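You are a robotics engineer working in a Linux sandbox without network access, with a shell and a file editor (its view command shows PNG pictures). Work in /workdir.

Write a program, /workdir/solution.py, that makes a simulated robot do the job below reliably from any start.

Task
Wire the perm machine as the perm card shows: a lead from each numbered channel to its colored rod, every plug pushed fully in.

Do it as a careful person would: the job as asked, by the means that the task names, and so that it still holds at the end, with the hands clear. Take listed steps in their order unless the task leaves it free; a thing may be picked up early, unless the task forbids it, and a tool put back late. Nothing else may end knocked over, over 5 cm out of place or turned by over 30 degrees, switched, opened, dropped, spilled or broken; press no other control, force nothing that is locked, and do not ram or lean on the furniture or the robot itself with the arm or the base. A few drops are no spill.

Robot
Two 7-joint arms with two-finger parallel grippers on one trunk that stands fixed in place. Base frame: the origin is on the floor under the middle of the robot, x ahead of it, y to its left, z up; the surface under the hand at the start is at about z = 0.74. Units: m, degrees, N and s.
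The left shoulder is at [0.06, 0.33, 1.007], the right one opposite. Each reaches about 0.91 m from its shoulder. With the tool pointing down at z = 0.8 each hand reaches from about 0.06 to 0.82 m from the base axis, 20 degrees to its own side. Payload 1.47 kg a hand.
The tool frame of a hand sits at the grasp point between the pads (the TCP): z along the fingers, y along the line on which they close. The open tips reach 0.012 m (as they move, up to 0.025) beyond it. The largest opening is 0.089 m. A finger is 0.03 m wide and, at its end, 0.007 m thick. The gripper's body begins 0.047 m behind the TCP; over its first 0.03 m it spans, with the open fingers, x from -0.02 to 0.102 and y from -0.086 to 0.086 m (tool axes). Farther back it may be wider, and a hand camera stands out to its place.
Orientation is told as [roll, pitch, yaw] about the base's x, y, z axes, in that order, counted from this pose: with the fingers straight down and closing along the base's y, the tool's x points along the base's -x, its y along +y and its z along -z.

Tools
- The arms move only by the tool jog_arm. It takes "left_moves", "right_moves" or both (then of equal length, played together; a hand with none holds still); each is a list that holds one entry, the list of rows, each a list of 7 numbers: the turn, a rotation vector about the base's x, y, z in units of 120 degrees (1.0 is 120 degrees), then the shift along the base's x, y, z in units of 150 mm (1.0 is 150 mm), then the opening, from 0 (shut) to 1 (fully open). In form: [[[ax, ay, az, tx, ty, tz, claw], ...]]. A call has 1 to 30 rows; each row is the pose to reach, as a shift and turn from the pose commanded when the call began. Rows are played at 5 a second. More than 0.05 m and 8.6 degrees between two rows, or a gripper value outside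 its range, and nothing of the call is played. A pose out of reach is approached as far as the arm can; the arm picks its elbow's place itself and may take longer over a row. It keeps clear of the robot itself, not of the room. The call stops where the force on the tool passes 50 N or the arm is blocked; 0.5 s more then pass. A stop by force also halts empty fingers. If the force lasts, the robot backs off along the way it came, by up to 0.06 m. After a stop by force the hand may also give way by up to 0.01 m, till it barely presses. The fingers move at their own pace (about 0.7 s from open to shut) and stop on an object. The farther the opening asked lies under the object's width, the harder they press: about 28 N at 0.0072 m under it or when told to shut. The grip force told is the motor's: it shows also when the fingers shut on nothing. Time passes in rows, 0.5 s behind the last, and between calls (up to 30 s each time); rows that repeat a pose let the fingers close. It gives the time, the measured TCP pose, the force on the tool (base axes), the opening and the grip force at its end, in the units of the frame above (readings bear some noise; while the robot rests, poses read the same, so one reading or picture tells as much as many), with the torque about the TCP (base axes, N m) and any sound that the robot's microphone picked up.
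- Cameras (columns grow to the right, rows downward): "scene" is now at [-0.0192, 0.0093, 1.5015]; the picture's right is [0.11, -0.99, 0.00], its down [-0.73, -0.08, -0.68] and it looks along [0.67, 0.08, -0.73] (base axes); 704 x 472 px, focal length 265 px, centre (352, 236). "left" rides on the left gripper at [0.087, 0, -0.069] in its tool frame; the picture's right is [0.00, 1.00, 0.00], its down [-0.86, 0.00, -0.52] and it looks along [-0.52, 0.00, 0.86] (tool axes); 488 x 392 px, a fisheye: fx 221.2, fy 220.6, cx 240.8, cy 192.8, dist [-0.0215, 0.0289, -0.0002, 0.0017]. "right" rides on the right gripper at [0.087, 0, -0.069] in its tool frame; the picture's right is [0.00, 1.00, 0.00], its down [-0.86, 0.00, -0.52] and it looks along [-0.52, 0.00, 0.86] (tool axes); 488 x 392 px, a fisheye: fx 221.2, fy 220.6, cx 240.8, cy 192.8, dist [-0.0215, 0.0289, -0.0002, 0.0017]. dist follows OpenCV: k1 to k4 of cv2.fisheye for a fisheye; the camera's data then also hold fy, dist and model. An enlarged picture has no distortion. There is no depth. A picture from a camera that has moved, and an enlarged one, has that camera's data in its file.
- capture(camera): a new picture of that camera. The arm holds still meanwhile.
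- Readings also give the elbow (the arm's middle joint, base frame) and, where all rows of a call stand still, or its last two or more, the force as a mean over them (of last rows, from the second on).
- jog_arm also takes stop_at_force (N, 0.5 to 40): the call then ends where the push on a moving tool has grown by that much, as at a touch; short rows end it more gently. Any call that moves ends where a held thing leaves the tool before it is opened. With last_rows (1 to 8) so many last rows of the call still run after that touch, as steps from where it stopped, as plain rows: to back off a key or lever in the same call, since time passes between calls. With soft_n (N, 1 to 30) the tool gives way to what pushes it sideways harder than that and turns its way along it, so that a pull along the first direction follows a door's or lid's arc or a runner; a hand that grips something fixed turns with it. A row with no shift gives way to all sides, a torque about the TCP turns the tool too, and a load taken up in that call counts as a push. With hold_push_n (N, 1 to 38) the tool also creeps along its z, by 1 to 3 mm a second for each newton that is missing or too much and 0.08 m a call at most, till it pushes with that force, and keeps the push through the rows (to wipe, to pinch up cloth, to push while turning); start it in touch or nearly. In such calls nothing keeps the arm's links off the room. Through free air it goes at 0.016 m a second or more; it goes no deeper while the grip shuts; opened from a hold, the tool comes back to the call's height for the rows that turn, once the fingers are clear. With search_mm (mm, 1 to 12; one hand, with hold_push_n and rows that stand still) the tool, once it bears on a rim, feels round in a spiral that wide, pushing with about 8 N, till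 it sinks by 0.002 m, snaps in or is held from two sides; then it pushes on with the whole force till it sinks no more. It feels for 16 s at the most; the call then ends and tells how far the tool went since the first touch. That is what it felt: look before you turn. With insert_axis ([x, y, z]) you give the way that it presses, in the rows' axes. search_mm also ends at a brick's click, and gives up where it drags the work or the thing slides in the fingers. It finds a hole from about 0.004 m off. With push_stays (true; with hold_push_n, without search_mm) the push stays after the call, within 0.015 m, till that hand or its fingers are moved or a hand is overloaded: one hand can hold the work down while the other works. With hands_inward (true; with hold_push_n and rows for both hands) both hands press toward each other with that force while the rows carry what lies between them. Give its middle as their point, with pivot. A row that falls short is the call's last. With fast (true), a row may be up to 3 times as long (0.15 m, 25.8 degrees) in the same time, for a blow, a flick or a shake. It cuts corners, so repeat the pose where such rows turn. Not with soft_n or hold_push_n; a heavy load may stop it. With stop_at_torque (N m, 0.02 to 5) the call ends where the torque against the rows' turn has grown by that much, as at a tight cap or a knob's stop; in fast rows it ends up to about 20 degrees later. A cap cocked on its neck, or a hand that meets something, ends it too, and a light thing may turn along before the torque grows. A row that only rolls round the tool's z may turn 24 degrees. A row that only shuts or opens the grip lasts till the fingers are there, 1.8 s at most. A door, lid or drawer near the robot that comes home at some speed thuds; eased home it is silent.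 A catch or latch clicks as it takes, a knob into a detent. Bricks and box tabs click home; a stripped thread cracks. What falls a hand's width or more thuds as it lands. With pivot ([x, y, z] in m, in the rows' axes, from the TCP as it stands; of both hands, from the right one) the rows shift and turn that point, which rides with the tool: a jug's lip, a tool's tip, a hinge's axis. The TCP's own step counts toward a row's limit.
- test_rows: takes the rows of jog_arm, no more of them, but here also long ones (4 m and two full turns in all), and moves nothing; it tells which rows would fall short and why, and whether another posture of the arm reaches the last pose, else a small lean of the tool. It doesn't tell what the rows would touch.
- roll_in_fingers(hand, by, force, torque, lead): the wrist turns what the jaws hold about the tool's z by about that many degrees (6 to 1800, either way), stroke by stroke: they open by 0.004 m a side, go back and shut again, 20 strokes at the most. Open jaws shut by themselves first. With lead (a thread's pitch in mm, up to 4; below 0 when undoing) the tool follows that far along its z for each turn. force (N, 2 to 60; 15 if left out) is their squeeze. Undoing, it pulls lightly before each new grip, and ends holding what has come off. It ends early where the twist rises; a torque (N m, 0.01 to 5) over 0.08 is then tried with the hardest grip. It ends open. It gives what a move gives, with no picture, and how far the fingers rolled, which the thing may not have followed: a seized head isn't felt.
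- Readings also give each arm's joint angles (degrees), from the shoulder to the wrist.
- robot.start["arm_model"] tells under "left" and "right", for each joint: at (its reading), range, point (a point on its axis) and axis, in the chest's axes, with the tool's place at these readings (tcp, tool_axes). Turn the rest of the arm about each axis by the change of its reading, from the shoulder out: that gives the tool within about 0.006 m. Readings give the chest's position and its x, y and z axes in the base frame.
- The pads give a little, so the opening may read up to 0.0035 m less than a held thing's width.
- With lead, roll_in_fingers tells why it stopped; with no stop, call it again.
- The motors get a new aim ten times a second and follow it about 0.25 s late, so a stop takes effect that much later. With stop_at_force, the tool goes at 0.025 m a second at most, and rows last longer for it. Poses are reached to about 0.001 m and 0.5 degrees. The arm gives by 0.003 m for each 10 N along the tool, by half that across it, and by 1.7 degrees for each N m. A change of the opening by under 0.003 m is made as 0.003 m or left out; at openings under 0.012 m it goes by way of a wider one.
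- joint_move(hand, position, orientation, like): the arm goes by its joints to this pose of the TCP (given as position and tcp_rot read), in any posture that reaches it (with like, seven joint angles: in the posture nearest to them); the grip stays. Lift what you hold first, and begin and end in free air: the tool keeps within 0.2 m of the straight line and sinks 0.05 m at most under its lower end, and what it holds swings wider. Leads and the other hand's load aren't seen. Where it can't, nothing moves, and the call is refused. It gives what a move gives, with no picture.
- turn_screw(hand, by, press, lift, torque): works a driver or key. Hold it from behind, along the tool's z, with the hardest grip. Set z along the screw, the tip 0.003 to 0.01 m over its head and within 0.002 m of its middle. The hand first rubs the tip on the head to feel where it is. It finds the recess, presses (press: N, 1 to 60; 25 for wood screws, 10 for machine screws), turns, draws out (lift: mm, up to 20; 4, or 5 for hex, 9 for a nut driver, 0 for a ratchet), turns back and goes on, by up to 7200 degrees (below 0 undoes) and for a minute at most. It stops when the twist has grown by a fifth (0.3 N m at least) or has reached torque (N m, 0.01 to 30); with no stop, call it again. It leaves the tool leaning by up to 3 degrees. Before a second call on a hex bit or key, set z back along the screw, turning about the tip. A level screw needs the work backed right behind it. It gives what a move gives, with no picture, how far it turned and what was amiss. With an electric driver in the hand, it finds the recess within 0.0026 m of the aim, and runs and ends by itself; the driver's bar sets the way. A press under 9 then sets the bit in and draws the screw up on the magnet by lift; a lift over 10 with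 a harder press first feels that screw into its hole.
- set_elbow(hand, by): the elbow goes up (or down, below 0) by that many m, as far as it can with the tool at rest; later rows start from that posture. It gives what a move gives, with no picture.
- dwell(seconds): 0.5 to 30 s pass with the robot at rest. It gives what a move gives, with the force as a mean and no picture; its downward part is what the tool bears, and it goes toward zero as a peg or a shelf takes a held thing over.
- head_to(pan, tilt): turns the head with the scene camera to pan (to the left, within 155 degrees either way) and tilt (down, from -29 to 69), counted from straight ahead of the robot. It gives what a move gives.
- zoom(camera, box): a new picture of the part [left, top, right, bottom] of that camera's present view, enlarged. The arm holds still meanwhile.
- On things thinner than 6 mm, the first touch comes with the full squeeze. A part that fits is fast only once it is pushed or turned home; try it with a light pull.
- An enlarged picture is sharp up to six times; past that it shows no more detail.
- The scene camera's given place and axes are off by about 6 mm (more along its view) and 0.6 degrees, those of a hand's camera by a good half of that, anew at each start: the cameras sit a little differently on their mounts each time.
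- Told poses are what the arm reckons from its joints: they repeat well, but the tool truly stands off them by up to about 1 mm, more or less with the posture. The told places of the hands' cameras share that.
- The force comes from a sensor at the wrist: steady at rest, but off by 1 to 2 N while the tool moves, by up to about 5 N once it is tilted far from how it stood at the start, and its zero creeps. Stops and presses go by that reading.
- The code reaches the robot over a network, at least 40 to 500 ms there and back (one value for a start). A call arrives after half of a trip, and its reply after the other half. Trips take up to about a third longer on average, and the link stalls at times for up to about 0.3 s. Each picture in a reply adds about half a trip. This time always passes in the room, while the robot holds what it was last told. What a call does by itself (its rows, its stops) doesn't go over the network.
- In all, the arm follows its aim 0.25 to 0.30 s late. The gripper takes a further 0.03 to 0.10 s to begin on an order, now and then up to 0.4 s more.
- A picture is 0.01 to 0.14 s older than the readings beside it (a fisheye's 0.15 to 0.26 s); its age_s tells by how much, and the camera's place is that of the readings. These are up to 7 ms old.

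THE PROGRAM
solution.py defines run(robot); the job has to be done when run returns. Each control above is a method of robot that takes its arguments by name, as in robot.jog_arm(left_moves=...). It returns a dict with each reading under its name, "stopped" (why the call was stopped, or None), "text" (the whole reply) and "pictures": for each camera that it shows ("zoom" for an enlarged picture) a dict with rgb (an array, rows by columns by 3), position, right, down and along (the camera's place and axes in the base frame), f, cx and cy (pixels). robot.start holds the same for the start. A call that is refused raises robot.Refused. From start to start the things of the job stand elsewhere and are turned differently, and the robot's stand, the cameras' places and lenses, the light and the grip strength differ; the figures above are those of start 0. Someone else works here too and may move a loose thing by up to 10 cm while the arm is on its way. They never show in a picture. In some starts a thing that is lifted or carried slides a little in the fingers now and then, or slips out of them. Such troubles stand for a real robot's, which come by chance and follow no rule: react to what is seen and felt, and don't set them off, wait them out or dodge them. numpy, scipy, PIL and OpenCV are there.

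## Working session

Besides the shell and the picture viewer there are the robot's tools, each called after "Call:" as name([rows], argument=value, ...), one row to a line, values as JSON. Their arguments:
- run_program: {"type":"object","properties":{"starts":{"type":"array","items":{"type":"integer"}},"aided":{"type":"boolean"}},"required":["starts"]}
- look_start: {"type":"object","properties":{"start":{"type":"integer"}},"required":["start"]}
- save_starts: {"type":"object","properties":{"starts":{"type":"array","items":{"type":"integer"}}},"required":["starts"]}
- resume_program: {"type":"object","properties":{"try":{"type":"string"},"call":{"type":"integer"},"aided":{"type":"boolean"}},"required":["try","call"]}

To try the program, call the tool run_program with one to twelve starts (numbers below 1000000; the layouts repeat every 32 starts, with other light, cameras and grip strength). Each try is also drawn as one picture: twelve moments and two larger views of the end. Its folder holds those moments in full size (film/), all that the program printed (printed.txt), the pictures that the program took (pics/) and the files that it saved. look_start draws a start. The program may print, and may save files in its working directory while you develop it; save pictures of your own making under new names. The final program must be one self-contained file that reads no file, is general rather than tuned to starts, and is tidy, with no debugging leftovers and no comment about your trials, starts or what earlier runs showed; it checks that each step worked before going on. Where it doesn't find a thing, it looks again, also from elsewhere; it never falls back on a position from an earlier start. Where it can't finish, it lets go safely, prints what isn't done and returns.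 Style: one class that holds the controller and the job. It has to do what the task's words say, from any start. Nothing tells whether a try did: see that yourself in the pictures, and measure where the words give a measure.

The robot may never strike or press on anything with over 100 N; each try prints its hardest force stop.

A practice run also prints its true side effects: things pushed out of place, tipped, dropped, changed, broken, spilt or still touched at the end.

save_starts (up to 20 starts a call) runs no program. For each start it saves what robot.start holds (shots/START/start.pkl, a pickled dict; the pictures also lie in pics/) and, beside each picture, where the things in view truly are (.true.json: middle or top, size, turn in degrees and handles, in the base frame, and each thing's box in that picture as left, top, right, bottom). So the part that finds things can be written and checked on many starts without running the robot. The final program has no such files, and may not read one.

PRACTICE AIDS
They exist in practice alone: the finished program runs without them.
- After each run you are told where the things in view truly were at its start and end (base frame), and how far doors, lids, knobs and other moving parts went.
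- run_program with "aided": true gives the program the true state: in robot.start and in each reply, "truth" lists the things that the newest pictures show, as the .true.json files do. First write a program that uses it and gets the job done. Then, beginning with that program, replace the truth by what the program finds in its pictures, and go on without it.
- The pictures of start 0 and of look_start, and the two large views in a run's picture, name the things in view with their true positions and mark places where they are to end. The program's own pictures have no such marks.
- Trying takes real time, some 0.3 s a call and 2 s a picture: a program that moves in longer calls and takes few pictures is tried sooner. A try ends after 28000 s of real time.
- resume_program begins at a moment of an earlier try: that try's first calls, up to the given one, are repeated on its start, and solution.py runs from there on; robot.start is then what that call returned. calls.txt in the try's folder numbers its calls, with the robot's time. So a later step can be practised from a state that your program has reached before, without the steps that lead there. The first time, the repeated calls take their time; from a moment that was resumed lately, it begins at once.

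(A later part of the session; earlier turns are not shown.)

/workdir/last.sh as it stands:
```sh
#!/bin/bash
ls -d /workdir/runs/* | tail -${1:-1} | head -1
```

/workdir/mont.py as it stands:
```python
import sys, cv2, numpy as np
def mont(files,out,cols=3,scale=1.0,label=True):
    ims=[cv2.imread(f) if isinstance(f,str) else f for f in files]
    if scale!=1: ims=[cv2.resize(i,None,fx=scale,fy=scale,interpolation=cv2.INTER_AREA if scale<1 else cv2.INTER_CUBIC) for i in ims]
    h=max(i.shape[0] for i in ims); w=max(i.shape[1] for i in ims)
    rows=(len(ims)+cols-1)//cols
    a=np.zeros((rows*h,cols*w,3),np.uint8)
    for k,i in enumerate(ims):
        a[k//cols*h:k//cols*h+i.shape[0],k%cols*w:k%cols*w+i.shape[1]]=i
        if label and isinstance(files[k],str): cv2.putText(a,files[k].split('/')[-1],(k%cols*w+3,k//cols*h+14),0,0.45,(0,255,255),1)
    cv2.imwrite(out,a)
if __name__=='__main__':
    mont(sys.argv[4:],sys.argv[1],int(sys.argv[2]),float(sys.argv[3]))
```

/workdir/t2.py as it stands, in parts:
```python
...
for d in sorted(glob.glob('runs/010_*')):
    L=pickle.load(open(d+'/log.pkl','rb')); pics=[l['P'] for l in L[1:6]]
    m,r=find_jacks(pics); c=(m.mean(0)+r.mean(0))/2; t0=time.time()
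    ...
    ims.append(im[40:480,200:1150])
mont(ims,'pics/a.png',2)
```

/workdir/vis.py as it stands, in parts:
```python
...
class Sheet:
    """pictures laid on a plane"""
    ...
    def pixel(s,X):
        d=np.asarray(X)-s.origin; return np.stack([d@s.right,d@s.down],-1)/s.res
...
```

```bash
cd /workdir; cat > t3.py <<'E'
import sys
exec(open('geo.py').read()); exec(open('vis.py').read())
from scipy.spatial.transform import Rotation as Rot
from mont import mont
L=pickle.load(open(sys.argv[1]+'/log.pkl','rb')); ims=[]
for k,l in enumerate(L[1:]):
    p=np.array(l['last']['left_position']); R=Rot.from_euler('xyz',l['last']['left_tcp_rot'],degrees=True).as_matrix()@np.diag([-1.,1,-1])
    ax=R[:,1] if k<3 else R[:,0]
    S=Sheet([l['P']],p-R[:,2]*0.12,R[:,2],ax,(0.36,0.22),0.0004)
    im=S.rgb[:,:,::-1].astype(np.uint8).copy()
    for z in np.arange(-0.28,0.05,0.02):
        for y in np.arange(-0.1,0.101,0.02):
            q=tuple(np.round(S.pixel(p+R[:,2]*z+ax*y)).astype(int)); cv2.circle(im,q,2,(0,0,255) if abs(z)>1e-6 and abs(y)>1e-6 else (0,255,0),-1)
        cv2.putText(im,str(int(round(z*1000))),(q[0]-15,q[1]+15),0,0.4,(0,255,255))
    ims.append(im)
mont(ims,'pics/a.png',2)
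E
python3 t3.py $(./last.sh)
```

```text
(no output)
```

View /workdir/pics/a.png

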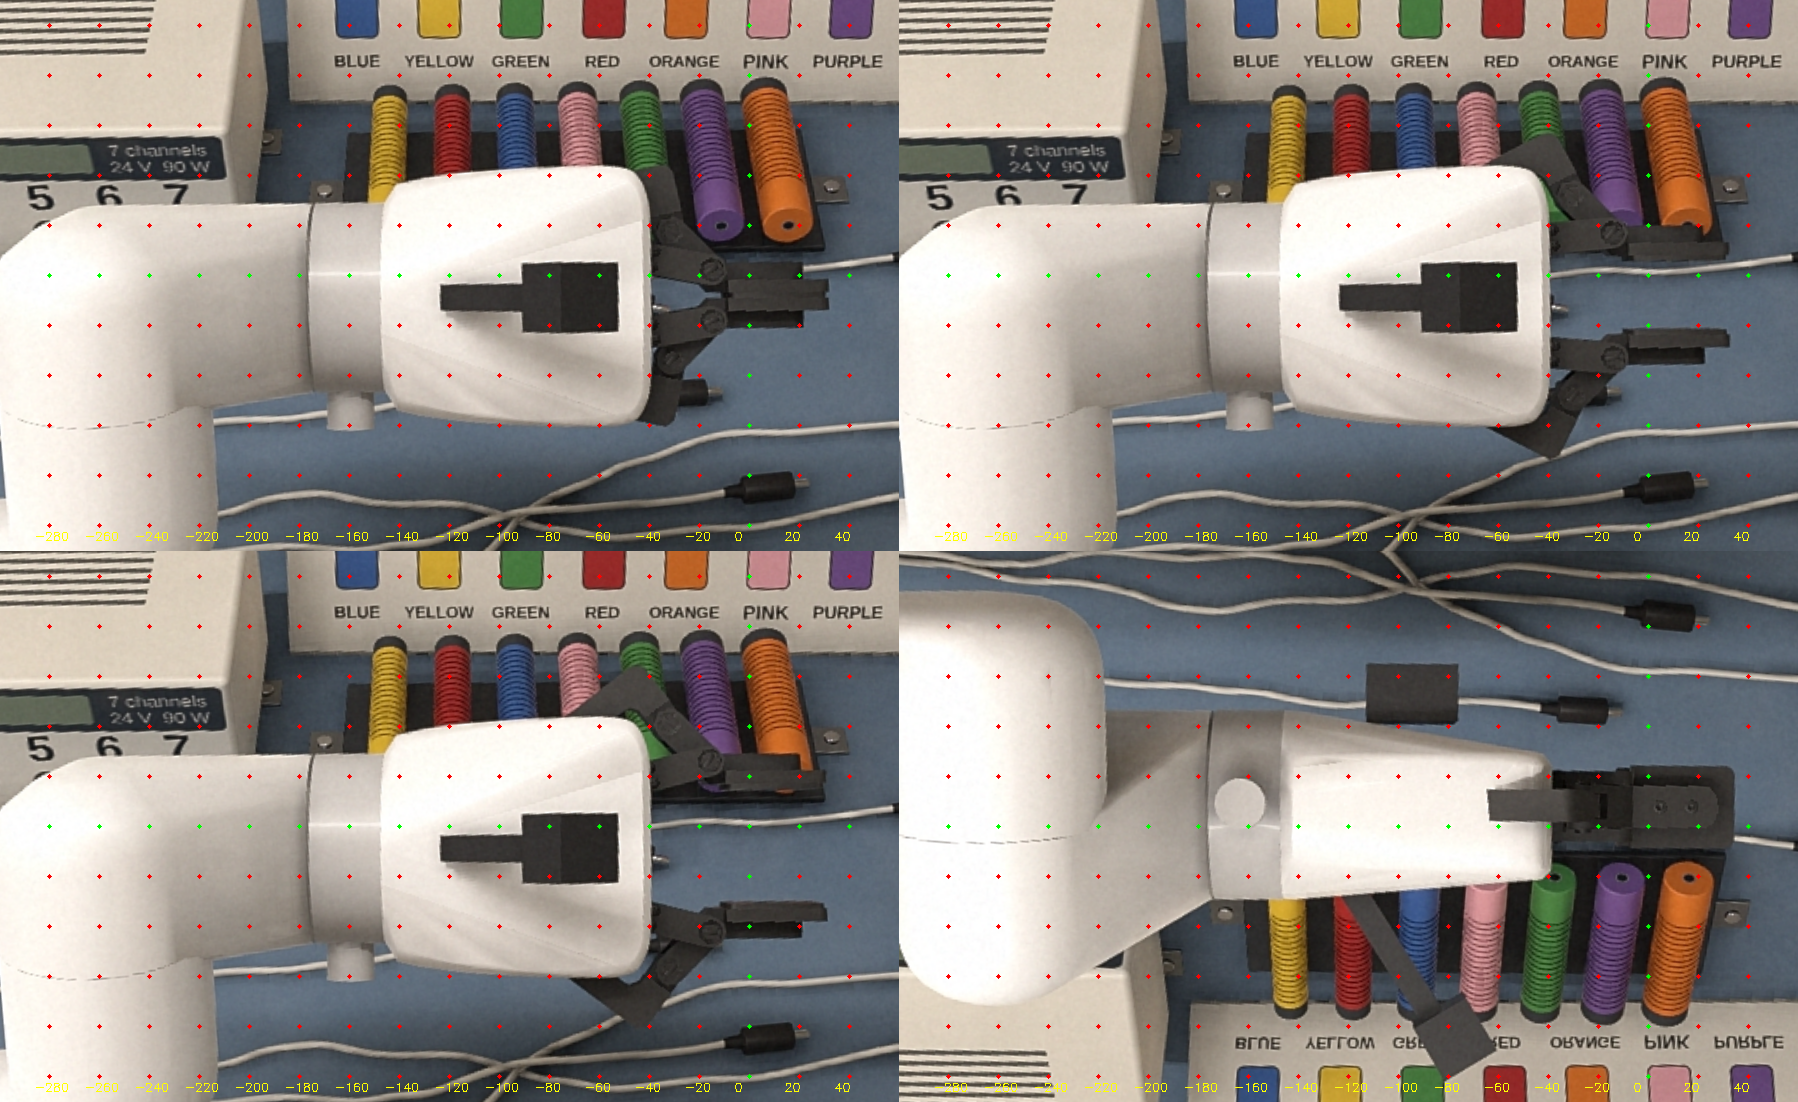

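```bash
cd /workdir; mkdir -p src
cat > src/00_head.py <<'E'
"""Wire the perm machine: one lead from each channel to the rod that the perm card names.

The left hand serves the channels and the right hand the rods. For each lead both hands
take a plug, prove with a light tug that the two belong together, and push them home.
"""
from itertools import product
from types import SimpleNamespace as Record

import cv2
import numpy as np
from scipy import ndimage
from scipy.optimize import least_squares, linear_sum_assignment
from scipy.spatial.transform import Rotation

HANDS = ("left", "right")
OUTWARD = {"left": 1.0, "right": -1.0}
UP = np.array([0.0, 0.0, 1.0])
TOOL_DOWN = np.diag([-1.0, 1.0, -1.0])

# Sizes of the equipment, in m.
TABLE = 0.74
JACKS = 7
JACK_HEIGHT = 0.04
MACHINE_HEIGHT = 0.12
PLUG_RADIUS = 0.007
SHOULDER = 0.014        # from the middle of a plug's body to either end of the body
PIN = 0.010
TAIL = 0.024            # from the middle of a plug's body to where the cord begins
FULL_OPENING = 0.0888
FINGER_HALF = 0.015
FINGER_TIP = 0.0255     # beyond the TCP, near the opening that holds a plug

LEAN = 35.0             # degrees; lets the hand's camera look straight down on the plug


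class PermWiring:
    """The controller and the job."""

    class Setback(Exception):
        """A step did not work; the job goes on from a fresh look at the table."""

    def __init__(self, robot):
        self.robot = robot
        self.reply = robot.start
        self.aim = {hand: self.pose(hand) for hand in HANDS}
        self.opening = {hand: self.width(hand) for hand in HANDS}
        self.held = dict.fromkeys(HANDS)
        self.mount = {camera: np.zeros(6) for camera in HANDS + ("scene",)}
        self.rows = {}
        self.rod_of = []
        self.seated = {hand: set() for hand in HANDS}
        self.table_colour = {}
        self.cord_length = None
        self.table = None

    # ------------------------------------------------------------------ geometry

    @staticmethod
    def way(heading):
        """The level unit vector of a heading in degrees."""
        return np.array([np.cos(np.radians(heading)), np.sin(np.radians(heading)), 0.0])

    @staticmethod
    def heading(vector):
        return float(np.degrees(np.arctan2(vector[1], vector[0])))

    @staticmethod
    def wrap(angle):
        return (angle + 180.0) % 360.0 - 180.0

    @staticmethod
    def turn(vector):
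        """The matrix of a rotation vector in degrees."""
        return Rotation.from_rotvec(vector, degrees=True).as_matrix()

    @staticmethod
    def turn_between(start, end):
        return Rotation.from_matrix(end @ start.T).as_rotvec(degrees=True)

    def tool(self, heading, lean=LEAN, roll=0.0):
        """Tool axes with the camera's side toward a heading and the fingers leaning that way."""
        ahead, lean = self.way(heading), np.radians(lean)
        x = ahead * np.cos(lean) + UP * np.sin(lean)
        z = ahead * np.sin(lean) - UP * np.cos(lean)
        return self.turn(ahead * roll) @ np.column_stack([x, np.cross(z, x), z])

    @staticmethod
    def hand_points(opening):
        """Points on the hull of the hand, in tool axes."""
        pad, knuckle = opening / 2, 0.053 + 0.42 * opening
        # Each part runs from one cross-section (x from, x to, y from, y to, z) to another.
        parts = [((-FINGER_HALF, FINGER_HALF, pad, pad + 0.007, FINGER_TIP),
                  (-FINGER_HALF, FINGER_HALF, pad, pad + 0.007, -0.015)),
                 ((-0.012, 0.012, pad, pad + 0.013, 0.015), (-0.015, 0.015, pad, pad + 0.018, -0.021)),
                 ((-0.009, 0.009, pad, pad + 0.018, -0.018), (-0.009, 0.009, 0.03, knuckle, -0.042)),
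                 ((-0.009, 0.009, 0.03, knuckle, -0.042), (-0.009, 0.009, 0.03, 0.052, -0.075)),
                 ((-0.022, 0.022, 0.0, 0.051, -0.047), (-0.030, 0.030, 0.0, 0.051, -0.10)),
                 ((-0.030, 0.030, 0.0, 0.051, -0.10), (-0.038, 0.038, 0.0, 0.046, -0.15)),
                 ((-0.040, 0.040, 0.0, 0.055, -0.15), (-0.060, 0.060, 0.0, 0.060, -0.22)),
                 ((0.070, 0.102, 0.0, 0.014, -0.055), (0.070, 0.102, 0.0, 0.014, -0.095))]
        grid = np.array(list(product(np.linspace(0, 1, 5), repeat=3)))
        u, v, t = grid[(np.abs(grid - 0.5) == 0.5).sum(1) >= 2].T
        points = []
        for near, far in parts:
            x0, x1, y0, y1, z = np.outer(near, 1 - t) + np.outer(far, t)
            points.append(np.column_stack([x0 + (x1 - x0) * u, y0 + (y1 - y0) * v, z]))
        points = np.vstack(points)
        return np.vstack([points, points * [1, -1, 1]])

    def clearance(self, points):
        """How far points (..., n, 3) keep from the machine, the rack and the seated plugs."""
        least = np.full(points.shape[:-2], np.inf)
        for hand, row in self.rows.items():
            half = np.linalg.norm(row.jacks[0] - row.jacks[-1]) / 2
            if hand == "left":
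                blocks = [(row.middle, 0.0, 0.2, half + 0.036, MACHINE_HEIGHT)]
            else:
                blocks = [(row.middle, 0.0, 0.2, half + 0.015, JACK_HEIGHT + 0.015),
                          (row.middle, -0.004, 0.2, half + 0.024, 0.012)]
            blocks += [(row.jacks[k], -SHOULDER - TAIL, 0.0, PLUG_RADIUS, JACK_HEIGHT + PLUG_RADIUS)
                       for k in self.seated[hand]]
            for origin, front, back, side, top in blocks:
                deep = (points - origin) @ self.way(row.heading)
                across = (points - origin) @ self.way(row.heading + 90)
                gaps = np.stack([np.maximum(front - deep, deep - back), np.abs(across) - side,
                                 points[..., 2] - TABLE - top])
                gap = np.linalg.norm(np.maximum(gaps, 0), axis=0) + np.minimum(gaps.max(0), 0)
                least = np.minimum(least, gap.min(-1))
        return least

    def room(self, place, axes, opening):
        return float(self.clearance(place + self.hand_points(opening) @ axes.T))

E
cat > src/10_motion.py <<'E'
    # ------------------------------------------------------------------ motion

    def pose(self, hand):
        turned = Rotation.from_euler("xyz", self.reply[hand + "_tcp_rot"], degrees=True)
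        return np.array(self.reply[hand + "_position"], float), turned.as_matrix() @ TOOL_DOWN

    def force(self, hand):
        return np.array(self.reply[hand + "_ft_force"], float)

    def width(self, hand):
        return float(self.reply[hand + "_gripper_width"])

    def play(self, paths, **options):
        """One jog_arm call through the poses listed for each hand; tells whether it ran to its end."""
        moves = {}
        for hand, path in paths.items():
            place, axes = self.aim[hand]
            claw = float(np.clip(self.opening[hand] / FULL_OPENING, 0, 1))
            moves[hand + "_moves"] = [[[*map(float, self.turn_between(axes, r) / 120),
                                        *map(float, (p - place) / 0.15), claw] for p, r in path]]
        self.reply = self.robot.jog_arm(**moves, **options)
        finished = not self.reply["stopped"]
        for hand, path in paths.items():
            self.aim[hand] = path[-1] if finished else self.pose(hand)
        lost = [hand for hand in HANDS if self.held[hand] and self.width(hand) < 0.009]
        for hand in lost:
            self.held[hand] = None
        if lost:
            raise self.Setback("a plug slipped out of the fingers")
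        return finished

    def between(self, start, end, shares):
        spin = self.turn_between(start[1], end[1])
        return [(start[0] + (end[0] - start[0]) * s, self.turn(spin * s) @ start[1]) for s in shares]

    def move(self, goals, step=0.04, rows=1, **options):
        """Take the hands along straight lines to their goals (place, axes)."""
        start = {hand: self.aim[hand] for hand in goals}
        for hand, (place, axes) in goals.items():
            rows = max(rows, np.linalg.norm(place - start[hand][0]) / step,
                       np.linalg.norm(self.turn_between(start[hand][1], axes)) / 7.0)
        shares = np.linspace(0, 1, int(np.ceil(rows)) + 1)[1:]
        for first in range(0, len(shares), 30):
            paths = {hand: self.between(start[hand], goal, shares[first:first + 30])
                     for hand, goal in goals.items()}
            if not self.play(paths, **options):
                return False
        return True

    def arrived(self, hand, goal):
        place, axes = self.pose(hand)
        return (np.linalg.norm(place - goal[0]) < 0.004
                and np.linalg.norm(self.turn_between(axes, goal[1])) < 2.5)

    def go(self, goals, **options):
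        """A move through free air that has to arrive."""
        self.move(goals, **options)
        short = [hand for hand, goal in goals.items() if not self.arrived(hand, goal)]
        for hand in short:
            self.aim[hand] = self.pose(hand)
        if short:
            raise self.Setback(f"the {short[0]} hand did not get where it was sent")

    def shifted(self, hand, shift):
        return self.aim[hand][0] + shift, self.aim[hand][1]

    def grip(self, hand, opening):
        self.opening[hand] = opening
        self.play({hand: [self.aim[hand]] * 2})

    def line_is_free(self, hand, start, end, margin):
        opening = max(self.opening[hand], self.width(hand))
        rooms = [self.room(*pose, opening) for pose in self.between(start, end, np.linspace(0, 1, 16))]
        return min(rooms) >= min(margin, rooms[0], rooms[-1]) - 0.001

    def travel(self, goals, **options):
        """Go to the goals, rising first and sinking last where the equipment is in the way."""
        for lift in np.arange(0, 0.2, 0.02):
            level = {hand: min(self.aim[hand][0][2], goal[0][2]) + lift for hand, goal in goals.items()}
            legs = {hand: [(np.append(p[:2], max(p[2], level[hand])), r) for p, r in (self.aim[hand], goal)]
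                    for hand, goal in goals.items()}
            if all(self.line_is_free(hand, *leg, 0.015) for hand, leg in legs.items()):
                break
        for stage in ({h: leg[0] for h, leg in legs.items()}, {h: leg[1] for h, leg in legs.items()}, goals):
            if any(np.linalg.norm(p - self.aim[h][0]) > 1e-4 or not np.allclose(r, self.aim[h][1], atol=1e-3)
                   for h, (p, r) in stage.items()):
                self.go(stage, **options)

    def reposture(self, hand, goal):
        """Go by the joints to a pose high above the table, ending with the elbow up."""
        angles = Rotation.from_matrix(goal[1] @ TOOL_DOWN).as_euler("xyz", degrees=True)
        self.reply = self.robot.joint_move(hand=hand, position=goal[0].tolist(), orientation=angles.tolist(),
                                           like=[-25, -25, 0, 120, 0, 40, 0])
        self.aim[hand] = goal if self.arrived(hand, goal) else self.pose(hand)

    def parking(self, hand):
        """A pose in which the arm does not hide the table from the head's camera."""
        return np.array([0.36, 0.015 + 0.515 * OUTWARD[hand], 1.02]), self.tool(10 * OUTWARD[hand], 30)

E
cat > src/20_pictures.py <<'E'
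    # ------------------------------------------------------------------ pictures

    def view(self, camera, picture):
        """A picture with its camera's place and axes (right, down, along) as they are told."""
        return Record(camera=camera, rgb=picture["rgb"], f=picture["f"],
                      centre=np.array([picture["cx"], picture["cy"]]),
                      place=np.array(picture["position"], float),
                      axes=np.column_stack([picture[name] for name in ("right", "down", "along")]))

    def zoom(self, camera, box):
        reply = self.robot.zoom(camera=camera, box=[int(edge) for edge in box])
        return self.view(camera, reply["pictures"]["zoom"])

    def eye(self, view, mount=None):
        """The place and axes of a view's camera, corrected for how it sits on its mount."""
        mount = self.mount[view.camera] if mount is None else mount
        return view.place + view.axes @ mount[:3], view.axes @ self.turn(mount[3:])

    def project(self, view, points, mount=None):
        place, axes = self.eye(view, mount)
        local = (points - place) @ axes
        return view.centre + view.f * local[..., :2] / np.maximum(local[..., 2:], 1e-3)

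    def sheet(self, views, middle, right, down, size, grain):
        """Lay pictures on a plane; grain is the size of a pixel there."""
        columns, lines = (int(length / grain) | 1 for length in size)
        sheet = Record(right=right, down=down, grain=grain, eye=self.eye(views[0])[0],
                       origin=middle - (right * (columns - 1) + down * (lines - 1)) * grain / 2)
        points = self.point(sheet, np.dstack(np.meshgrid(np.arange(columns), np.arange(lines))))
        total, weights = np.zeros((lines, columns, 3), np.float32), np.zeros((lines, columns), np.float32)
        for view in views:
            pixels = np.float32(self.project(view, points) - 0.5)
            inside = np.minimum(pixels, np.array(view.rgb.shape[1::-1]) - 1 - pixels).min(2)
            weight = np.clip(inside, 0, 30) ** 2
            total += weight[..., None] * cv2.remap(np.float32(view.rgb), pixels, None, cv2.INTER_LINEAR)
            weights += weight
        sheet.seen, sheet.rgb = weights > 0, total / np.maximum(weights, 1e-6)[..., None]
        return sheet

    def level_sheet(self, views, middle, heading, size, grain):
        """A view from above, with the heading pointing up."""
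        return self.sheet(views, middle, self.way(heading - 90), -self.way(heading), size, grain)

    @staticmethod
    def point(sheet, pixels):
        pixels = np.asarray(pixels, float)
        return sheet.origin + sheet.grain * (pixels[..., :1] * sheet.right + pixels[..., 1:] * sheet.down)

    @staticmethod
    def pixel(sheet, points):
        offset = points - sheet.origin
        return np.stack([offset @ sheet.right, offset @ sheet.down], -1) / sheet.grain

    @staticmethod
    def sample(image, pixels):
        return ndimage.map_coordinates(image, [pixels[..., 1], pixels[..., 0]], order=1, mode="nearest")

    @staticmethod
    def around(image, radius):
        """The image as it is at twelve places on a circle round each pixel."""
        return np.array([cv2.warpAffine(image, np.float32([[1, 0, radius * np.cos(a)], [0, 1, radius * np.sin(a)]]),
                                        image.shape[::-1]) for a in np.arange(12) * np.pi / 6])

    def spots(self, image, radius, blur):
        """How much darker each pixel is than the darkest part of a circle round it."""
        level = np.log(cv2.GaussianBlur(image, (0, 0), blur) + 10)
        return np.sort(self.around(level, radius), 0)[:4].mean(0) - level

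    def scene_views(self, points, span=0.62):
        """Enlarged pictures from the head that together cover the points."""
        whole = self.view("scene", self.robot.capture(camera="scene")["pictures"]["scene"])
        frame = np.array(whole.rgb.shape[1::-1], float)
        pixels = np.clip(self.project(whole, points), 0, frame)
        tile = np.minimum(frame / frame[0] * whole.f * span, frame)
        low, high = pixels.min(0), pixels.max(0)
        counts = np.maximum(np.ceil((high - low - 0.08 * tile) / (0.92 * tile)), 1).astype(int)
        starts = [np.linspace(a, b - t, n) if n > 1 else [(a + b - t) / 2]
                  for a, b, t, n in zip(low, high, tile, counts)]
        corners = [np.clip(corner, 0, frame - tile) for corner in product(*starts)]
        return [self.zoom("scene", [*corner, *(corner + tile)]) for corner in corners]

E
cat > src/30_equipment.py <<'E'
    # ------------------------------------------------------------------ machine, rods and card

    @staticmethod
    def even_row(points, values, spans, slack):
        """The strongest set of JACKS evenly spaced points, from left to right, or None."""
        best, found, shares = 0.0, None, np.linspace(0, 1, JACKS)[:, None]
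        for start in points:
            offsets = points - start
            lengths = np.linalg.norm(offsets, axis=1)
            for offset in offsets[(lengths > spans[0]) & (lengths < spans[1]) & (offsets[:, 0] > abs(offsets[:, 1]))]:
                distances = np.linalg.norm((start + shares * offset)[:, None] - points, axis=2)
                nearest, errors = distances.argmin(1), distances.min(1) / slack
                score = np.exp(np.log(values[nearest]).mean() - (errors ** 2).mean())
                if errors.max() < 1 and score > best:
                    best, found = score, nearest
        return found

    def row_of(self, jacks):
        return Record(jacks=jacks, middle=jacks.mean(0), heading=self.heading(jacks[0] - jacks[-1]) - 90)

    def spot_rows(self, views):
        """The jacks of the machine (dark discs) and of the rods (dark dots in colour), roughly."""
        sheet = self.level_sheet(views, np.array([0.65, 0.05, TABLE + JACK_HEIGHT]), 0, (1.3, 0.6), 0.001)
        smooth = cv2.GaussianBlur(sheet.rgb, (0, 0), 1)
        coloured = np.median(self.around(1 - smooth.min(2) / (smooth.max(2) + 1), 6), 0) > 0.12
        rows = {}
        for hand, score in (("left", self.spots(sheet.rgb.mean(2), 12, 3.0)),
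                            ("right", self.spots(sheet.rgb.max(2), 6, 1.2) * coloured)):
            lines, columns = np.nonzero((score == ndimage.maximum_filter(score, 9)) & (score > 0.2))
            order = np.argsort(-score[lines, columns])[:200]
            pixels = np.column_stack([columns, lines])[order]
            found = self.even_row(pixels, score[lines, columns][order], (180, 330), 5)
            if found is None:
                return None
            rows[hand] = self.row_of(self.point(sheet, pixels[found]))
        return rows

    def read_card(self, views, rods):
        """For each channel, counted from the left as it is numbered, which rod has the card's colour."""
        ahead, right = self.way(rods.heading), self.way(rods.heading - 90)
        sheet = self.sheet(views, rods.middle + ahead * 0.18 + UP * 0.06, right, -UP, (0.8, 0.3), 0.001)
        level = np.log(cv2.GaussianBlur(sheet.rgb, (0, 0), 0.8) + 15)
        slope = np.hypot(cv2.Sobel(level, -1, 1, 0), cv2.Sobel(level, -1, 0, 1)).max(2) / 8
        for limit in (0.035, 0.05, 0.025):
            labels, _ = ndimage.label(ndimage.binary_opening((slope < limit) & sheet.seen, iterations=2))
            patches = []
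            for k, box in enumerate(ndimage.find_objects(labels), 1):
                inside = labels[box] == k
                pixels = np.argwhere(inside)[:, ::-1] + [box[1].start, box[0].start]
                middle, size, _ = cv2.minAreaRect(np.float32(pixels))
                if (6 < min(size) < 40 and 40 < max(size) < 130 and inside.shape[0] > inside.shape[1]
                        and len(pixels) > 0.8 * size[0] * size[1]):
                    patches.append((middle, len(pixels), np.median(sheet.rgb[box][inside], 0)))
            if len(patches) < JACKS:
                continue
            middles, areas, colours = map(np.array, zip(*patches))
            tints = np.log(colours + 15) - np.log(colours + 15).mean(1, keepdims=True)
            unlike = np.linalg.norm(tints - np.median(tints, 0), axis=1) + 0.02
            found = self.even_row(middles, areas * unlike, (180, 420), 9)
            if found is None:
                continue
            top = self.level_sheet(views, rods.middle + ahead * 0.012 + UP * 0.008, rods.heading, (0.4, 0.03), 0.001)
            seen = [np.median(top.rgb[10:21, int(j) - 3:int(j) + 4].reshape(-1, 3), 0)
                    for j in self.pixel(top, rods.jacks)[:, 0]]
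            rod_tints = np.log(np.add(seen, 15)) - np.log(np.add(seen, 15)).mean(1, keepdims=True)
            cost = np.linalg.norm((tints[found] - tints[found].mean(0))[:, None] - (rod_tints - rod_tints.mean(0)), axis=2)
            rod_of = linear_sum_assignment(cost)[1]
            if (cost.argmin(1) == rod_of).sum() >= JACKS - 1:
                return rod_of.tolist()
        return None

    def find_equipment(self):
        area = np.array([[x, y, z] for x, z in ((0.42, TABLE), (0.95, TABLE + 0.2)) for y in (-0.5, 0.55)])
        for pan, tilt in ((5, 52), (0, 46), (15, 50), (-12, 50)):
            self.reply = self.robot.head_to(pan=pan, tilt=tilt)
            views = self.scene_views(area)
            rows = self.spot_rows(views)
            self.rod_of = rows and self.read_card(views, rows["right"])
            if self.rod_of:
                self.rows = rows
                return [(views[0], row.jacks) for row in rows.values()]
        raise self.Setback("the machine, the rods and the card were not all found")

    def finger_edges(self, hand, views):
        """Where the outline of the open fingertips is seen: points in tool axes, pixels and normals."""
        place, axes = self.pose(hand)
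        view = views[-1]
        image = np.median([np.float32(v.rgb[..., 2]) for v in views], 0)
        points, inner = [], []
        for side, t in product((1, -1), np.linspace(0, 1, 7)):
            for (x, y, z), inward in (((FINGER_HALF, 0.0475 + 0.003 * t, 0.012), (0, 0, -1)),
                                      ((FINGER_HALF, 0.0514, 0.009 - 0.005 * t), (0, -1, 0)),
                                      ((0.010 - 0.020 * t, 0.0444, 0.011), (0, 1, 0))):
                points.append([x, y * side, z])
                inner.append(np.multiply(inward, [1, side, 1]))
        points, inner = np.array(points), np.array(inner)
        runs = np.tile([[0, 1, 0], [0, 0, 1], [1, 0, 0]], (len(points) // 3, 1))

        def at(local, mount):
            return self.project(view, place + local @ axes.T, mount)

        def normals(mount):
            tangent = at(points + runs * 0.001, mount) - at(points, mount)
            normal = tangent[:, ::-1] * [1, -1] / np.linalg.norm(tangent, axis=1, keepdims=True)
            return normal * np.sign(((at(points, mount) - at(points + inner * 0.001, mount)) * normal).sum(1))[:, None]

        normal, smooth = normals(np.zeros(6)), np.log(cv2.GaussianBlur(image, (0, 0), 1.5) + 40)
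        trials = [np.append(shift, [0, 0, 0]) for shift in product(np.arange(-0.009, 0.0091, 0.001), repeat=3)]
        pixels = np.array([at(points, mount) for mount in trials]) - 0.5
        contrast = self.sample(smooth, pixels + 2 * normal) - self.sample(smooth, pixels - 2 * normal)
        start = pixels[contrast.mean(1).argmax()]
        steps = np.linspace(-4, 4, 33)
        profile = self.sample(image, start[:, None] + steps[:, None] * normal[:, None])
        low, high = profile[:, :5].mean(1, keepdims=True), profile[:, -5:].mean(1, keepdims=True)
        edge = 4 - 8 * np.clip((profile - low) / np.maximum(high - low, 1), 0, 1).mean(1)
        good = (high > 1.5 * low)[:, 0]
        return (place + points @ axes.T)[good], (start + edge[:, None] * normal + 0.5)[good], normal[good]

    def jack_marks(self, hand, view, row, reach):
        """Where a view shows the jacks of a row: {index: pixel}."""
        radius = 0.008 if hand == "left" else 0.003
        grain, right = 0.00025, self.way(row.heading - 90)
        sheet = self.sheet([view], row.middle, right, -UP, (0.36, 2 * reach + 0.04), grain)
        level = np.log(sheet.rgb.max(2) + 15)
        distance = np.hypot(*np.mgrid[-48:49, -48:49]) * grain
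        disc, rim = distance < radius, (distance > radius) & (distance < radius + 0.003)
        score = cv2.filter2D(level, -1, np.float32(rim / rim.sum() - disc / disc.sum()))
        score *= ndimage.minimum_filter(sheet.seen, int(2 * (radius + 0.003) / grain))
        places, far = np.round(self.pixel(sheet, row.jacks)).astype(int), int(reach / grain)
        windows = np.array([score[i - far:i + far + 1, j - far:j + far + 1] for j, i in places])
        common = ndimage.maximum_filter(windows, (1, 9, 9)).clip(0).sum(0)
        shift = np.array(np.unravel_index(common.argmax(), common.shape))[::-1] - far
        marks = {}
        for k, (j, i) in enumerate(places + shift):
            near = score[i - 14:i + 15, j - 14:j + 15]
            if near.max() > 0.25 and near.all():
                peak = np.array(ndimage.center_of_mass(np.clip(near - 0.85 * near.max(), 0, None)))[::-1]
                marks[k] = self.project(view, self.point(sheet, peak + [j - 14, i - 14]))
        return marks

    def measure_row(self, hand):
        """Measure a row of jacks, and how the hand's camera sits, from four places before the row."""
        row, views = self.rows[hand], []
        self.opening[hand] = FULL_OPENING
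        for across, back in ((0.10, 0.15), (0.035, 0.12), (-0.035, 0.15), (-0.10, 0.12)):
            place = row.middle + self.way(row.heading + 90) * across * OUTWARD[hand] - self.way(row.heading) * back
            self.travel({hand: (place + UP * 0.03, self.tool(row.heading))})
            views.append(self.zoom(hand, [110, 10, 370, 280]))
        points, pixels, normals = self.finger_edges(hand, views)
        shares = np.linspace(0, 1, JACKS)[:, None]

        def jacks(unknown):
            return unknown[6:9] + shares * (unknown[9:12] - unknown[6:9])

        def errors(unknown, marks):
            fingers = ((self.project(views[-1], points, unknown[:6]) - pixels) * normals).sum(1)
            seen = [self.project(view, jacks(unknown)[k], unknown[:6]) - pixel
                    for view, found in zip(views, marks) for k, pixel in found.items()]
            return np.concatenate([fingers, *seen, unknown[:3] / 0.01, unknown[3:6] / 0.6])

        unknown = np.concatenate([np.zeros(6), row.jacks[0], row.jacks[-1]])
        for reach in (0.018, 0.006):
            marks = [self.jack_marks(hand, view, row, reach) for view in views]
            fit = least_squares(errors, unknown, args=(marks,), loss="soft_l1", f_scale=0.5,
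                                x_scale=[0.001] * 3 + [0.2] * 3 + [0.001] * 6)
            unknown = fit.x
            self.mount[hand], row = unknown[:6], self.row_of(jacks(unknown))
        if len(points) < 25 or sum(map(len, marks)) < 12 or np.percentile(np.abs(fit.fun), 80) > 1.5:
            return False
        self.rows[hand] = row
        return True

E
cat > src/90_tail.py <<'E'

def run(robot):
    PermWiring(robot).run()
E
cat > devbase.py <<'E'

# ---------------- development only
import pickle, time, traceback
_f=open('log.txt','w')
np.set_printoptions(precision=4,suppress=True,linewidth=220)
def say(*a):
    print(*a,file=_f); _f.flush()
def extra(r): return [l for l in r['text'].split('\n') if not l.startswith(('left','right','chest','head','clock'))]
E
cat > build.sh <<'E'
#!/bin/bash
cd /workdir
if [ "$1" = final ]; then cat src/*.py > solution.py; else cat src/*.py devbase.py "$@" > solution.py; fi
cat src/*.py > core.py; python3 -m py_compile solution.py
E
chmod +x build.sh
cat > ex.py <<'E'
def run(robot):
    J=PermWiring(robot); D={'views':[]}
    z=J.zoom
    def zoom(c,b):
        v=z(c,b); v.reply={k:x for k,x in J.reply.items() if k!='pictures'}; D['views'].append(v); return v
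    J.zoom=zoom
    try:
        for h in HANDS: J.reposture(h,J.parking(h))
        J.find_equipment(); say(J.rod_of); D['rough']=dict(J.rows)
        for h in HANDS:
            say(h,J.rows[h].jacks[[0,-1]].ravel())
            say(J.measure_row(h),J.rows[h].jacks[[0,-1]].ravel(),J.mount[h],J.reply[h+'_joint angles'])
            D['truth'+h]=J.reply.get('truth')
            J.travel({h:J.parking(h)})
    except Exception: say(traceback.format_exc())
    D['rows']=J.rows; D['mount']=J.mount
    pickle.dump(D,open('log.pkl','wb'))
E
./build.sh ex.py
```

```text
(no output)
```

Call:
run_program(starts=[2,7,12,14], aided=true)

```text
start 2: the program ran to its end; ended at 35 s after 27 calls; force stops 0; side effects: none; picture: runs/012_start2/film.png
truly, at the start (base frame, m): perm lead middle [0.379, 0.018, 0.742]; perm lead plug middle [0.397, 0.328, 0.747], turned 19.0 degrees; perm lead plug middle [0.361, -0.292, 0.747], turned 16.0 degrees; perm lead middle [0.544, -0.065, 0.743]; perm lead plug middle [0.531, 0.242, 0.747], turned -96.0 degrees; perm lead plug middle [0.547, -0.375, 0.747], turned 16.0 degrees; perm lead middle [0.463, -0.045, 0.742]; perm lead plug middle [0.473, 0.265, 0.747], turned 160.0 degrees; perm lead plug middle [0.455, -0.356, 0.747], turned 17.0 degrees; perm lead middle [0.628, 0.093, 0.742]; perm lead plug middle [0.641, 0.403, 0.747], turned 158.0 degrees; perm lead plug middle [0.616, -0.218, 0.747], turned 94.0 degrees; perm lead middle [0.532, 0.122, 0.742]; perm lead plug middle [0.557, 0.43, 0.747], turned 17.0 degrees; perm lead plug middle [0.499, -0.186, 0.747], turned 164.0 degrees; perm lead middle [0.533, 0.107, 0.744]
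truly, at the end (base frame, m): perm lead middle [0.379, 0.018, 0.742]; perm lead plug middle [0.397, 0.328, 0.747], turned 19.0 degrees; perm lead plug middle [0.361, -0.292, 0.747], turned 16.0 degrees; perm lead middle [0.544, -0.065, 0.743]; perm lead plug middle [0.531, 0.242, 0.747], turned -96.0 degrees; perm lead plug middle [0.547, -0.375, 0.747], turned 16.0 degrees; perm lead middle [0.463, -0.045, 0.742]; perm lead plug middle [0.473, 0.265, 0.747], turned 160.0 degrees; perm lead plug middle [0.455, -0.356, 0.747], turned 17.0 degrees; perm lead middle [0.628, 0.093, 0.742]; perm lead plug middle [0.641, 0.403, 0.747], turned 158.0 degrees; perm lead plug middle [0.616, -0.218, 0.747], turned 94.0 degrees; perm lead middle [0.532, 0.122, 0.742]; perm lead plug middle [0.557, 0.43, 0.747], turned 17.0 degrees; perm lead plug middle [0.499, -0.186, 0.747], turned 164.0 degrees; perm lead middle [0.533, 0.107, 0.744]

start 7: the program ran to its end; ended at 40 s after 28 calls; force stops 0; side effects: none; picture: runs/012_start7/film.png
truly, at the start (base frame, m): perm lead middle [0.298, 0.138, 0.742]; perm lead plug middle [0.308, 0.449, 0.747], turned 20.0 degrees; perm lead plug middle [0.288, -0.172, 0.747], turned 17.0 degrees; perm lead middle [0.34, 0.102, 0.742]; perm lead plug middle [0.34, 0.413, 0.747], turned 161.0 degrees; perm lead plug middle [0.34, -0.209, 0.747], turned 18.0 degrees; perm lead middle [0.364, 0.026, 0.742]; perm lead plug middle [0.376, 0.337, 0.747], turned 159.0 degrees; perm lead plug middle [0.353, -0.284, 0.747], turned 17.0 degrees; perm lead middle [0.492, 0.175, 0.742]; perm lead plug middle [0.474, 0.485, 0.747], turned 164.0 degrees; perm lead plug middle [0.51, -0.135, 0.747], turned 97.0 degrees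; perm lead middle [0.43, 0.026, 0.742]; perm lead plug middle [0.422, 0.335, 0.747], turned 32.0 degrees; perm lead plug middle [0.444, -0.283, 0.747], turned 161.0 degrees; perm lead middle [0.431, 0.145, 0.744]
truly, at the end (base frame, m): perm lead middle [0.298, 0.138, 0.742]; perm lead plug middle [0.308, 0.449, 0.747], turned 20.0 degrees; perm lead plug middle [0.288, -0.172, 0.747], turned 17.0 degrees; perm lead middle [0.34, 0.102, 0.742]; perm lead plug middle [0.34, 0.413, 0.747], turned 161.0 degrees; perm lead plug middle [0.34, -0.209, 0.747], turned 18.0 degrees; perm lead middle [0.364, 0.026, 0.742]; perm lead plug middle [0.376, 0.337, 0.747], turned 159.0 degrees; perm lead plug middle [0.353, -0.284, 0.747], turned 17.0 degrees; perm lead middle [0.492, 0.175, 0.742]; perm lead plug middle [0.474, 0.485, 0.747], turned 164.0 degrees; perm lead plug middle [0.51, -0.135, 0.747], turned 97.0 degrees; perm lead middle [0.43, 0.026, 0.742]; perm lead plug middle [0.422, 0.335, 0.747], turned 32.0 degrees; perm lead plug middle [0.444, -0.283, 0.747], turned 161.0 degrees; perm lead middle [0.431, 0.145, 0.744]

start 12: the program ran to its end; ended at 33 s after 28 calls; force stops 0; side effects: none; picture: runs/012_start12/film.png
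truly, at the start (base frame, m): perm lead middle [0.327, 0.081, 0.742]; perm lead plug middle [0.318, 0.39, 0.747], turned 161.0 degrees; perm lead plug middle [0.344, -0.229, 0.747], turned 21.0 degrees; perm lead middle [0.362, 0.253, 0.743]; perm lead plug middle [0.373, 0.554, 0.747], turned 22.0 degrees; perm lead plug middle [0.262, -0.025, 0.747], turned -175.0 degrees; perm lead middle [0.41, 0.17, 0.742]; perm lead plug middle [0.409, 0.481, 0.747], turned 162.0 degrees; perm lead plug middle [0.412, -0.141, 0.747], turned 19.0 degrees; perm lead middle [0.528, 0.199, 0.742]; perm lead plug middle [0.475, 0.503, 0.747], turned 158.0 degrees; perm lead plug middle [0.58, -0.107, 0.747], turned 127.0 degrees; perm lead middle [0.468, 0.09, 0.742]; perm lead plug middle [0.471, 0.401, 0.747], turned 39.0 degrees; perm lead plug middle [0.464, -0.221, 0.747], turned 160.0 degrees; perm lead middle [0.499, 0.212, 0.744]
truly, at the end (base frame, m): perm lead middle [0.327, 0.081, 0.742]; perm lead plug middle [0.318, 0.39, 0.747], turned 161.0 degrees; perm lead plug middle [0.344, -0.229, 0.747], turned 21.0 degrees; perm lead middle [0.362, 0.253, 0.743]; perm lead plug middle [0.373, 0.554, 0.747], turned 22.0 degrees; perm lead plug middle [0.262, -0.025, 0.747], turned -175.0 degrees; perm lead middle [0.41, 0.17, 0.742]; perm lead plug middle [0.409, 0.481, 0.747], turned 162.0 degrees; perm lead plug middle [0.412, -0.141, 0.747], turned 19.0 degrees; perm lead middle [0.528, 0.199, 0.742]; perm lead plug middle [0.475, 0.503, 0.747], turned 158.0 degrees; perm lead plug middle [0.58, -0.107, 0.747], turned 127.0 degrees; perm lead middle [0.468, 0.09, 0.742]; perm lead plug middle [0.471, 0.401, 0.747], turned 39.0 degrees; perm lead plug middle [0.464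, -0.221, 0.747], turned 160.0 degrees; perm lead middle [0.499, 0.212, 0.744]

start 14: the program ran to its end; ended at 23 s after 18 calls; force stops 0; side effects: none; picture: runs/012_start14/film.png
truly, at the start (base frame, m): perm lead middle [0.249, 0.17, 0.742]; perm lead plug middle [0.259, 0.481, 0.747], turned 20.0 degrees; perm lead plug middle [0.238, -0.14, 0.747], turned 17.0 degrees; perm lead middle [0.303, 0.105, 0.742]; perm lead plug middle [0.33, 0.415, 0.747], turned 156.0 degrees; perm lead plug middle [0.276, -0.204, 0.747], turned 13.0 degrees; perm lead middle [0.346, 0.028, 0.742]; perm lead plug middle [0.363, 0.338, 0.747], turned 158.0 degrees; perm lead plug middle [0.33, -0.282, 0.747], turned 16.0 degrees; perm lead middle [0.384, 0.129, 0.743]; perm lead plug middle [0.387, 0.438, 0.747], turned 162.0 degrees; perm lead plug middle [0.31, -0.165, 0.747], turned -141.0 degrees; perm lead middle [0.411, 0.029, 0.742]; perm lead plug middle [0.414, 0.339, 0.747], turned 22.0 degrees; perm lead plug middle [0.409, -0.279, 0.747], turned 171.0 degrees; perm lead middle [0.469, 0.216, 0.743]
truly, at the end (base frame, m): perm lead middle [0.249, 0.17, 0.742]; perm lead plug middle [0.259, 0.481, 0.747], turned 20.0 degrees; perm lead plug middle [0.238, -0.14, 0.747], turned 17.0 degrees; perm lead middle [0.303, 0.105, 0.742]; perm lead plug middle [0.33, 0.415, 0.747], turned 156.0 degrees; perm lead plug middle [0.276, -0.204, 0.747], turned 13.0 degrees; perm lead middle [0.346, 0.028, 0.742]; perm lead plug middle [0.363, 0.338, 0.747], turned 158.0 degrees; perm lead plug middle [0.33, -0.282, 0.747], turned 16.0 degrees; perm lead middle [0.384, 0.129, 0.743]; perm lead plug middle [0.387, 0.438, 0.747], turned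 162.0 degrees; perm lead plug middle [0.31, -0.165, 0.747], turned -141.0 degrees; perm lead middle [0.411, 0.029, 0.742]; perm lead plug middle [0.414, 0.339, 0.747], turned 22.0 degrees; perm lead plug middle [0.409, -0.279, 0.747], turned 171.0 degrees; perm lead middle [0.469, 0.216, 0.743]
```

```bash
cd /workdir; for d in $(ls -d runs/* | tail -4); do echo $d; cat $d/log.txt; done
```

```text
runs/012_start12
[2, 0, 4, 1, 6, 3, 5]
left [0.611 0.433 0.78  0.611 0.19  0.78 ]
True [0.6124 0.424  0.7782 0.6103 0.1839 0.779 ] [-0.0044 -0.0004  0.0027  0.0832 -0.2633  0.1388] [157.5, -24.1, -121.8, 148.4, 66.8, -39.1, -45.3]
right [ 0.611  0.068  0.78   0.612 -0.174  0.78 ]
True [ 0.6096  0.0651  0.7802  0.6101 -0.175   0.7787] [-0.0027 -0.0007 -0.0038 -0.0937 -0.162   0.2115] [-90.1, -32.7, 133.2, 125.1, -24.0, 9.4, 75.6]
runs/012_start14
[2, 0, 4, 1, 6, 3, 5]
left [0.575 0.387 0.78  0.575 0.143 0.78 ]
Traceback (most recent call last):
  File "solution.py", line 508, in run
    say(J.measure_row(h),J.rows[h].jacks[[0,-1]].ravel(),J.mount[h],J.reply[h+'_joint angles'])
        ~~~~~~~~~~~~~^^^
  File "solution.py", line 476, in measure_row
    marks = [self.jack_marks(hand, view, row, reach) for view in views]
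             ~~~~~~~~~~~~~~~^^^^^^^^^^^^^^^^^^^^^^^^
  File "solution.py", line 443, in jack_marks
    windows = np.array([score[i - far:i + far + 1, j - far:j + far + 1] for j, i in places])
ValueError: setting an array element with a sequence. The requested array has an inhomogeneous shape after 1 dimensions. The detected shape was (7,) + inhomogeneous part.

runs/012_start2
[2, 0, 4, 1, 6, 3, 5]
left [0.669 0.329 0.78  0.67  0.088 0.78 ]
False [0.669 0.329 0.78  0.67  0.088 0.78 ] [-0.0035  0.0705  0.002  37.8367  0.4235 -0.0588] [78.0, 29.4, -44.3, 137.0, 28.0, -6.7, 14.2]
right [ 0.671 -0.033  0.78   0.672 -0.275  0.78 ]
Traceback (most recent call last):
  File "solution.py", line 508, in run
    say(J.measure_row(h),J.rows[h].jacks[[0,-1]].ravel(),J.mount[h],J.reply[h+'_joint angles'])
        ~~~~~~~~~~~~~^^^
  File "solution.py", line 476, in measure_row
    marks = [self.jack_marks(hand, view, row, reach) for view in views]
             ~~~~~~~~~~~~~~~^^^^^^^^^^^^^^^^^^^^^^^^
  File "solution.py", line 449, in jack_marks
    if near.max() > 0.25 and near.all():
       ~~~~~~~~^^
ValueError: zero-size array to reduction operation maximum which has no identity

runs/012_start7
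[2, 0, 4, 1, 6, 3, 5]
left [0.557 0.374 0.78  0.555 0.136 0.78 ]
True [0.5592 0.3734 0.7769 0.5589 0.1338 0.777 ] [ 0.0017 -0.0023 -0.0047 -1.1976  0.1634 -0.1327] [80.2, 12.3, -31.9, 156.0, 63.4, -21.9, -16.1]
right [ 0.555  0.018  0.78   0.553 -0.218  0.78 ]
True [ 0.5597  0.0152  0.7779  0.5597 -0.2249  0.7775] [-0.0041  0.0003  0.0023 -0.1053 -0.0444  0.1639] [45.3, 13.8, 0.2, 134.0, -76.3, 25.2, 115.2]
```

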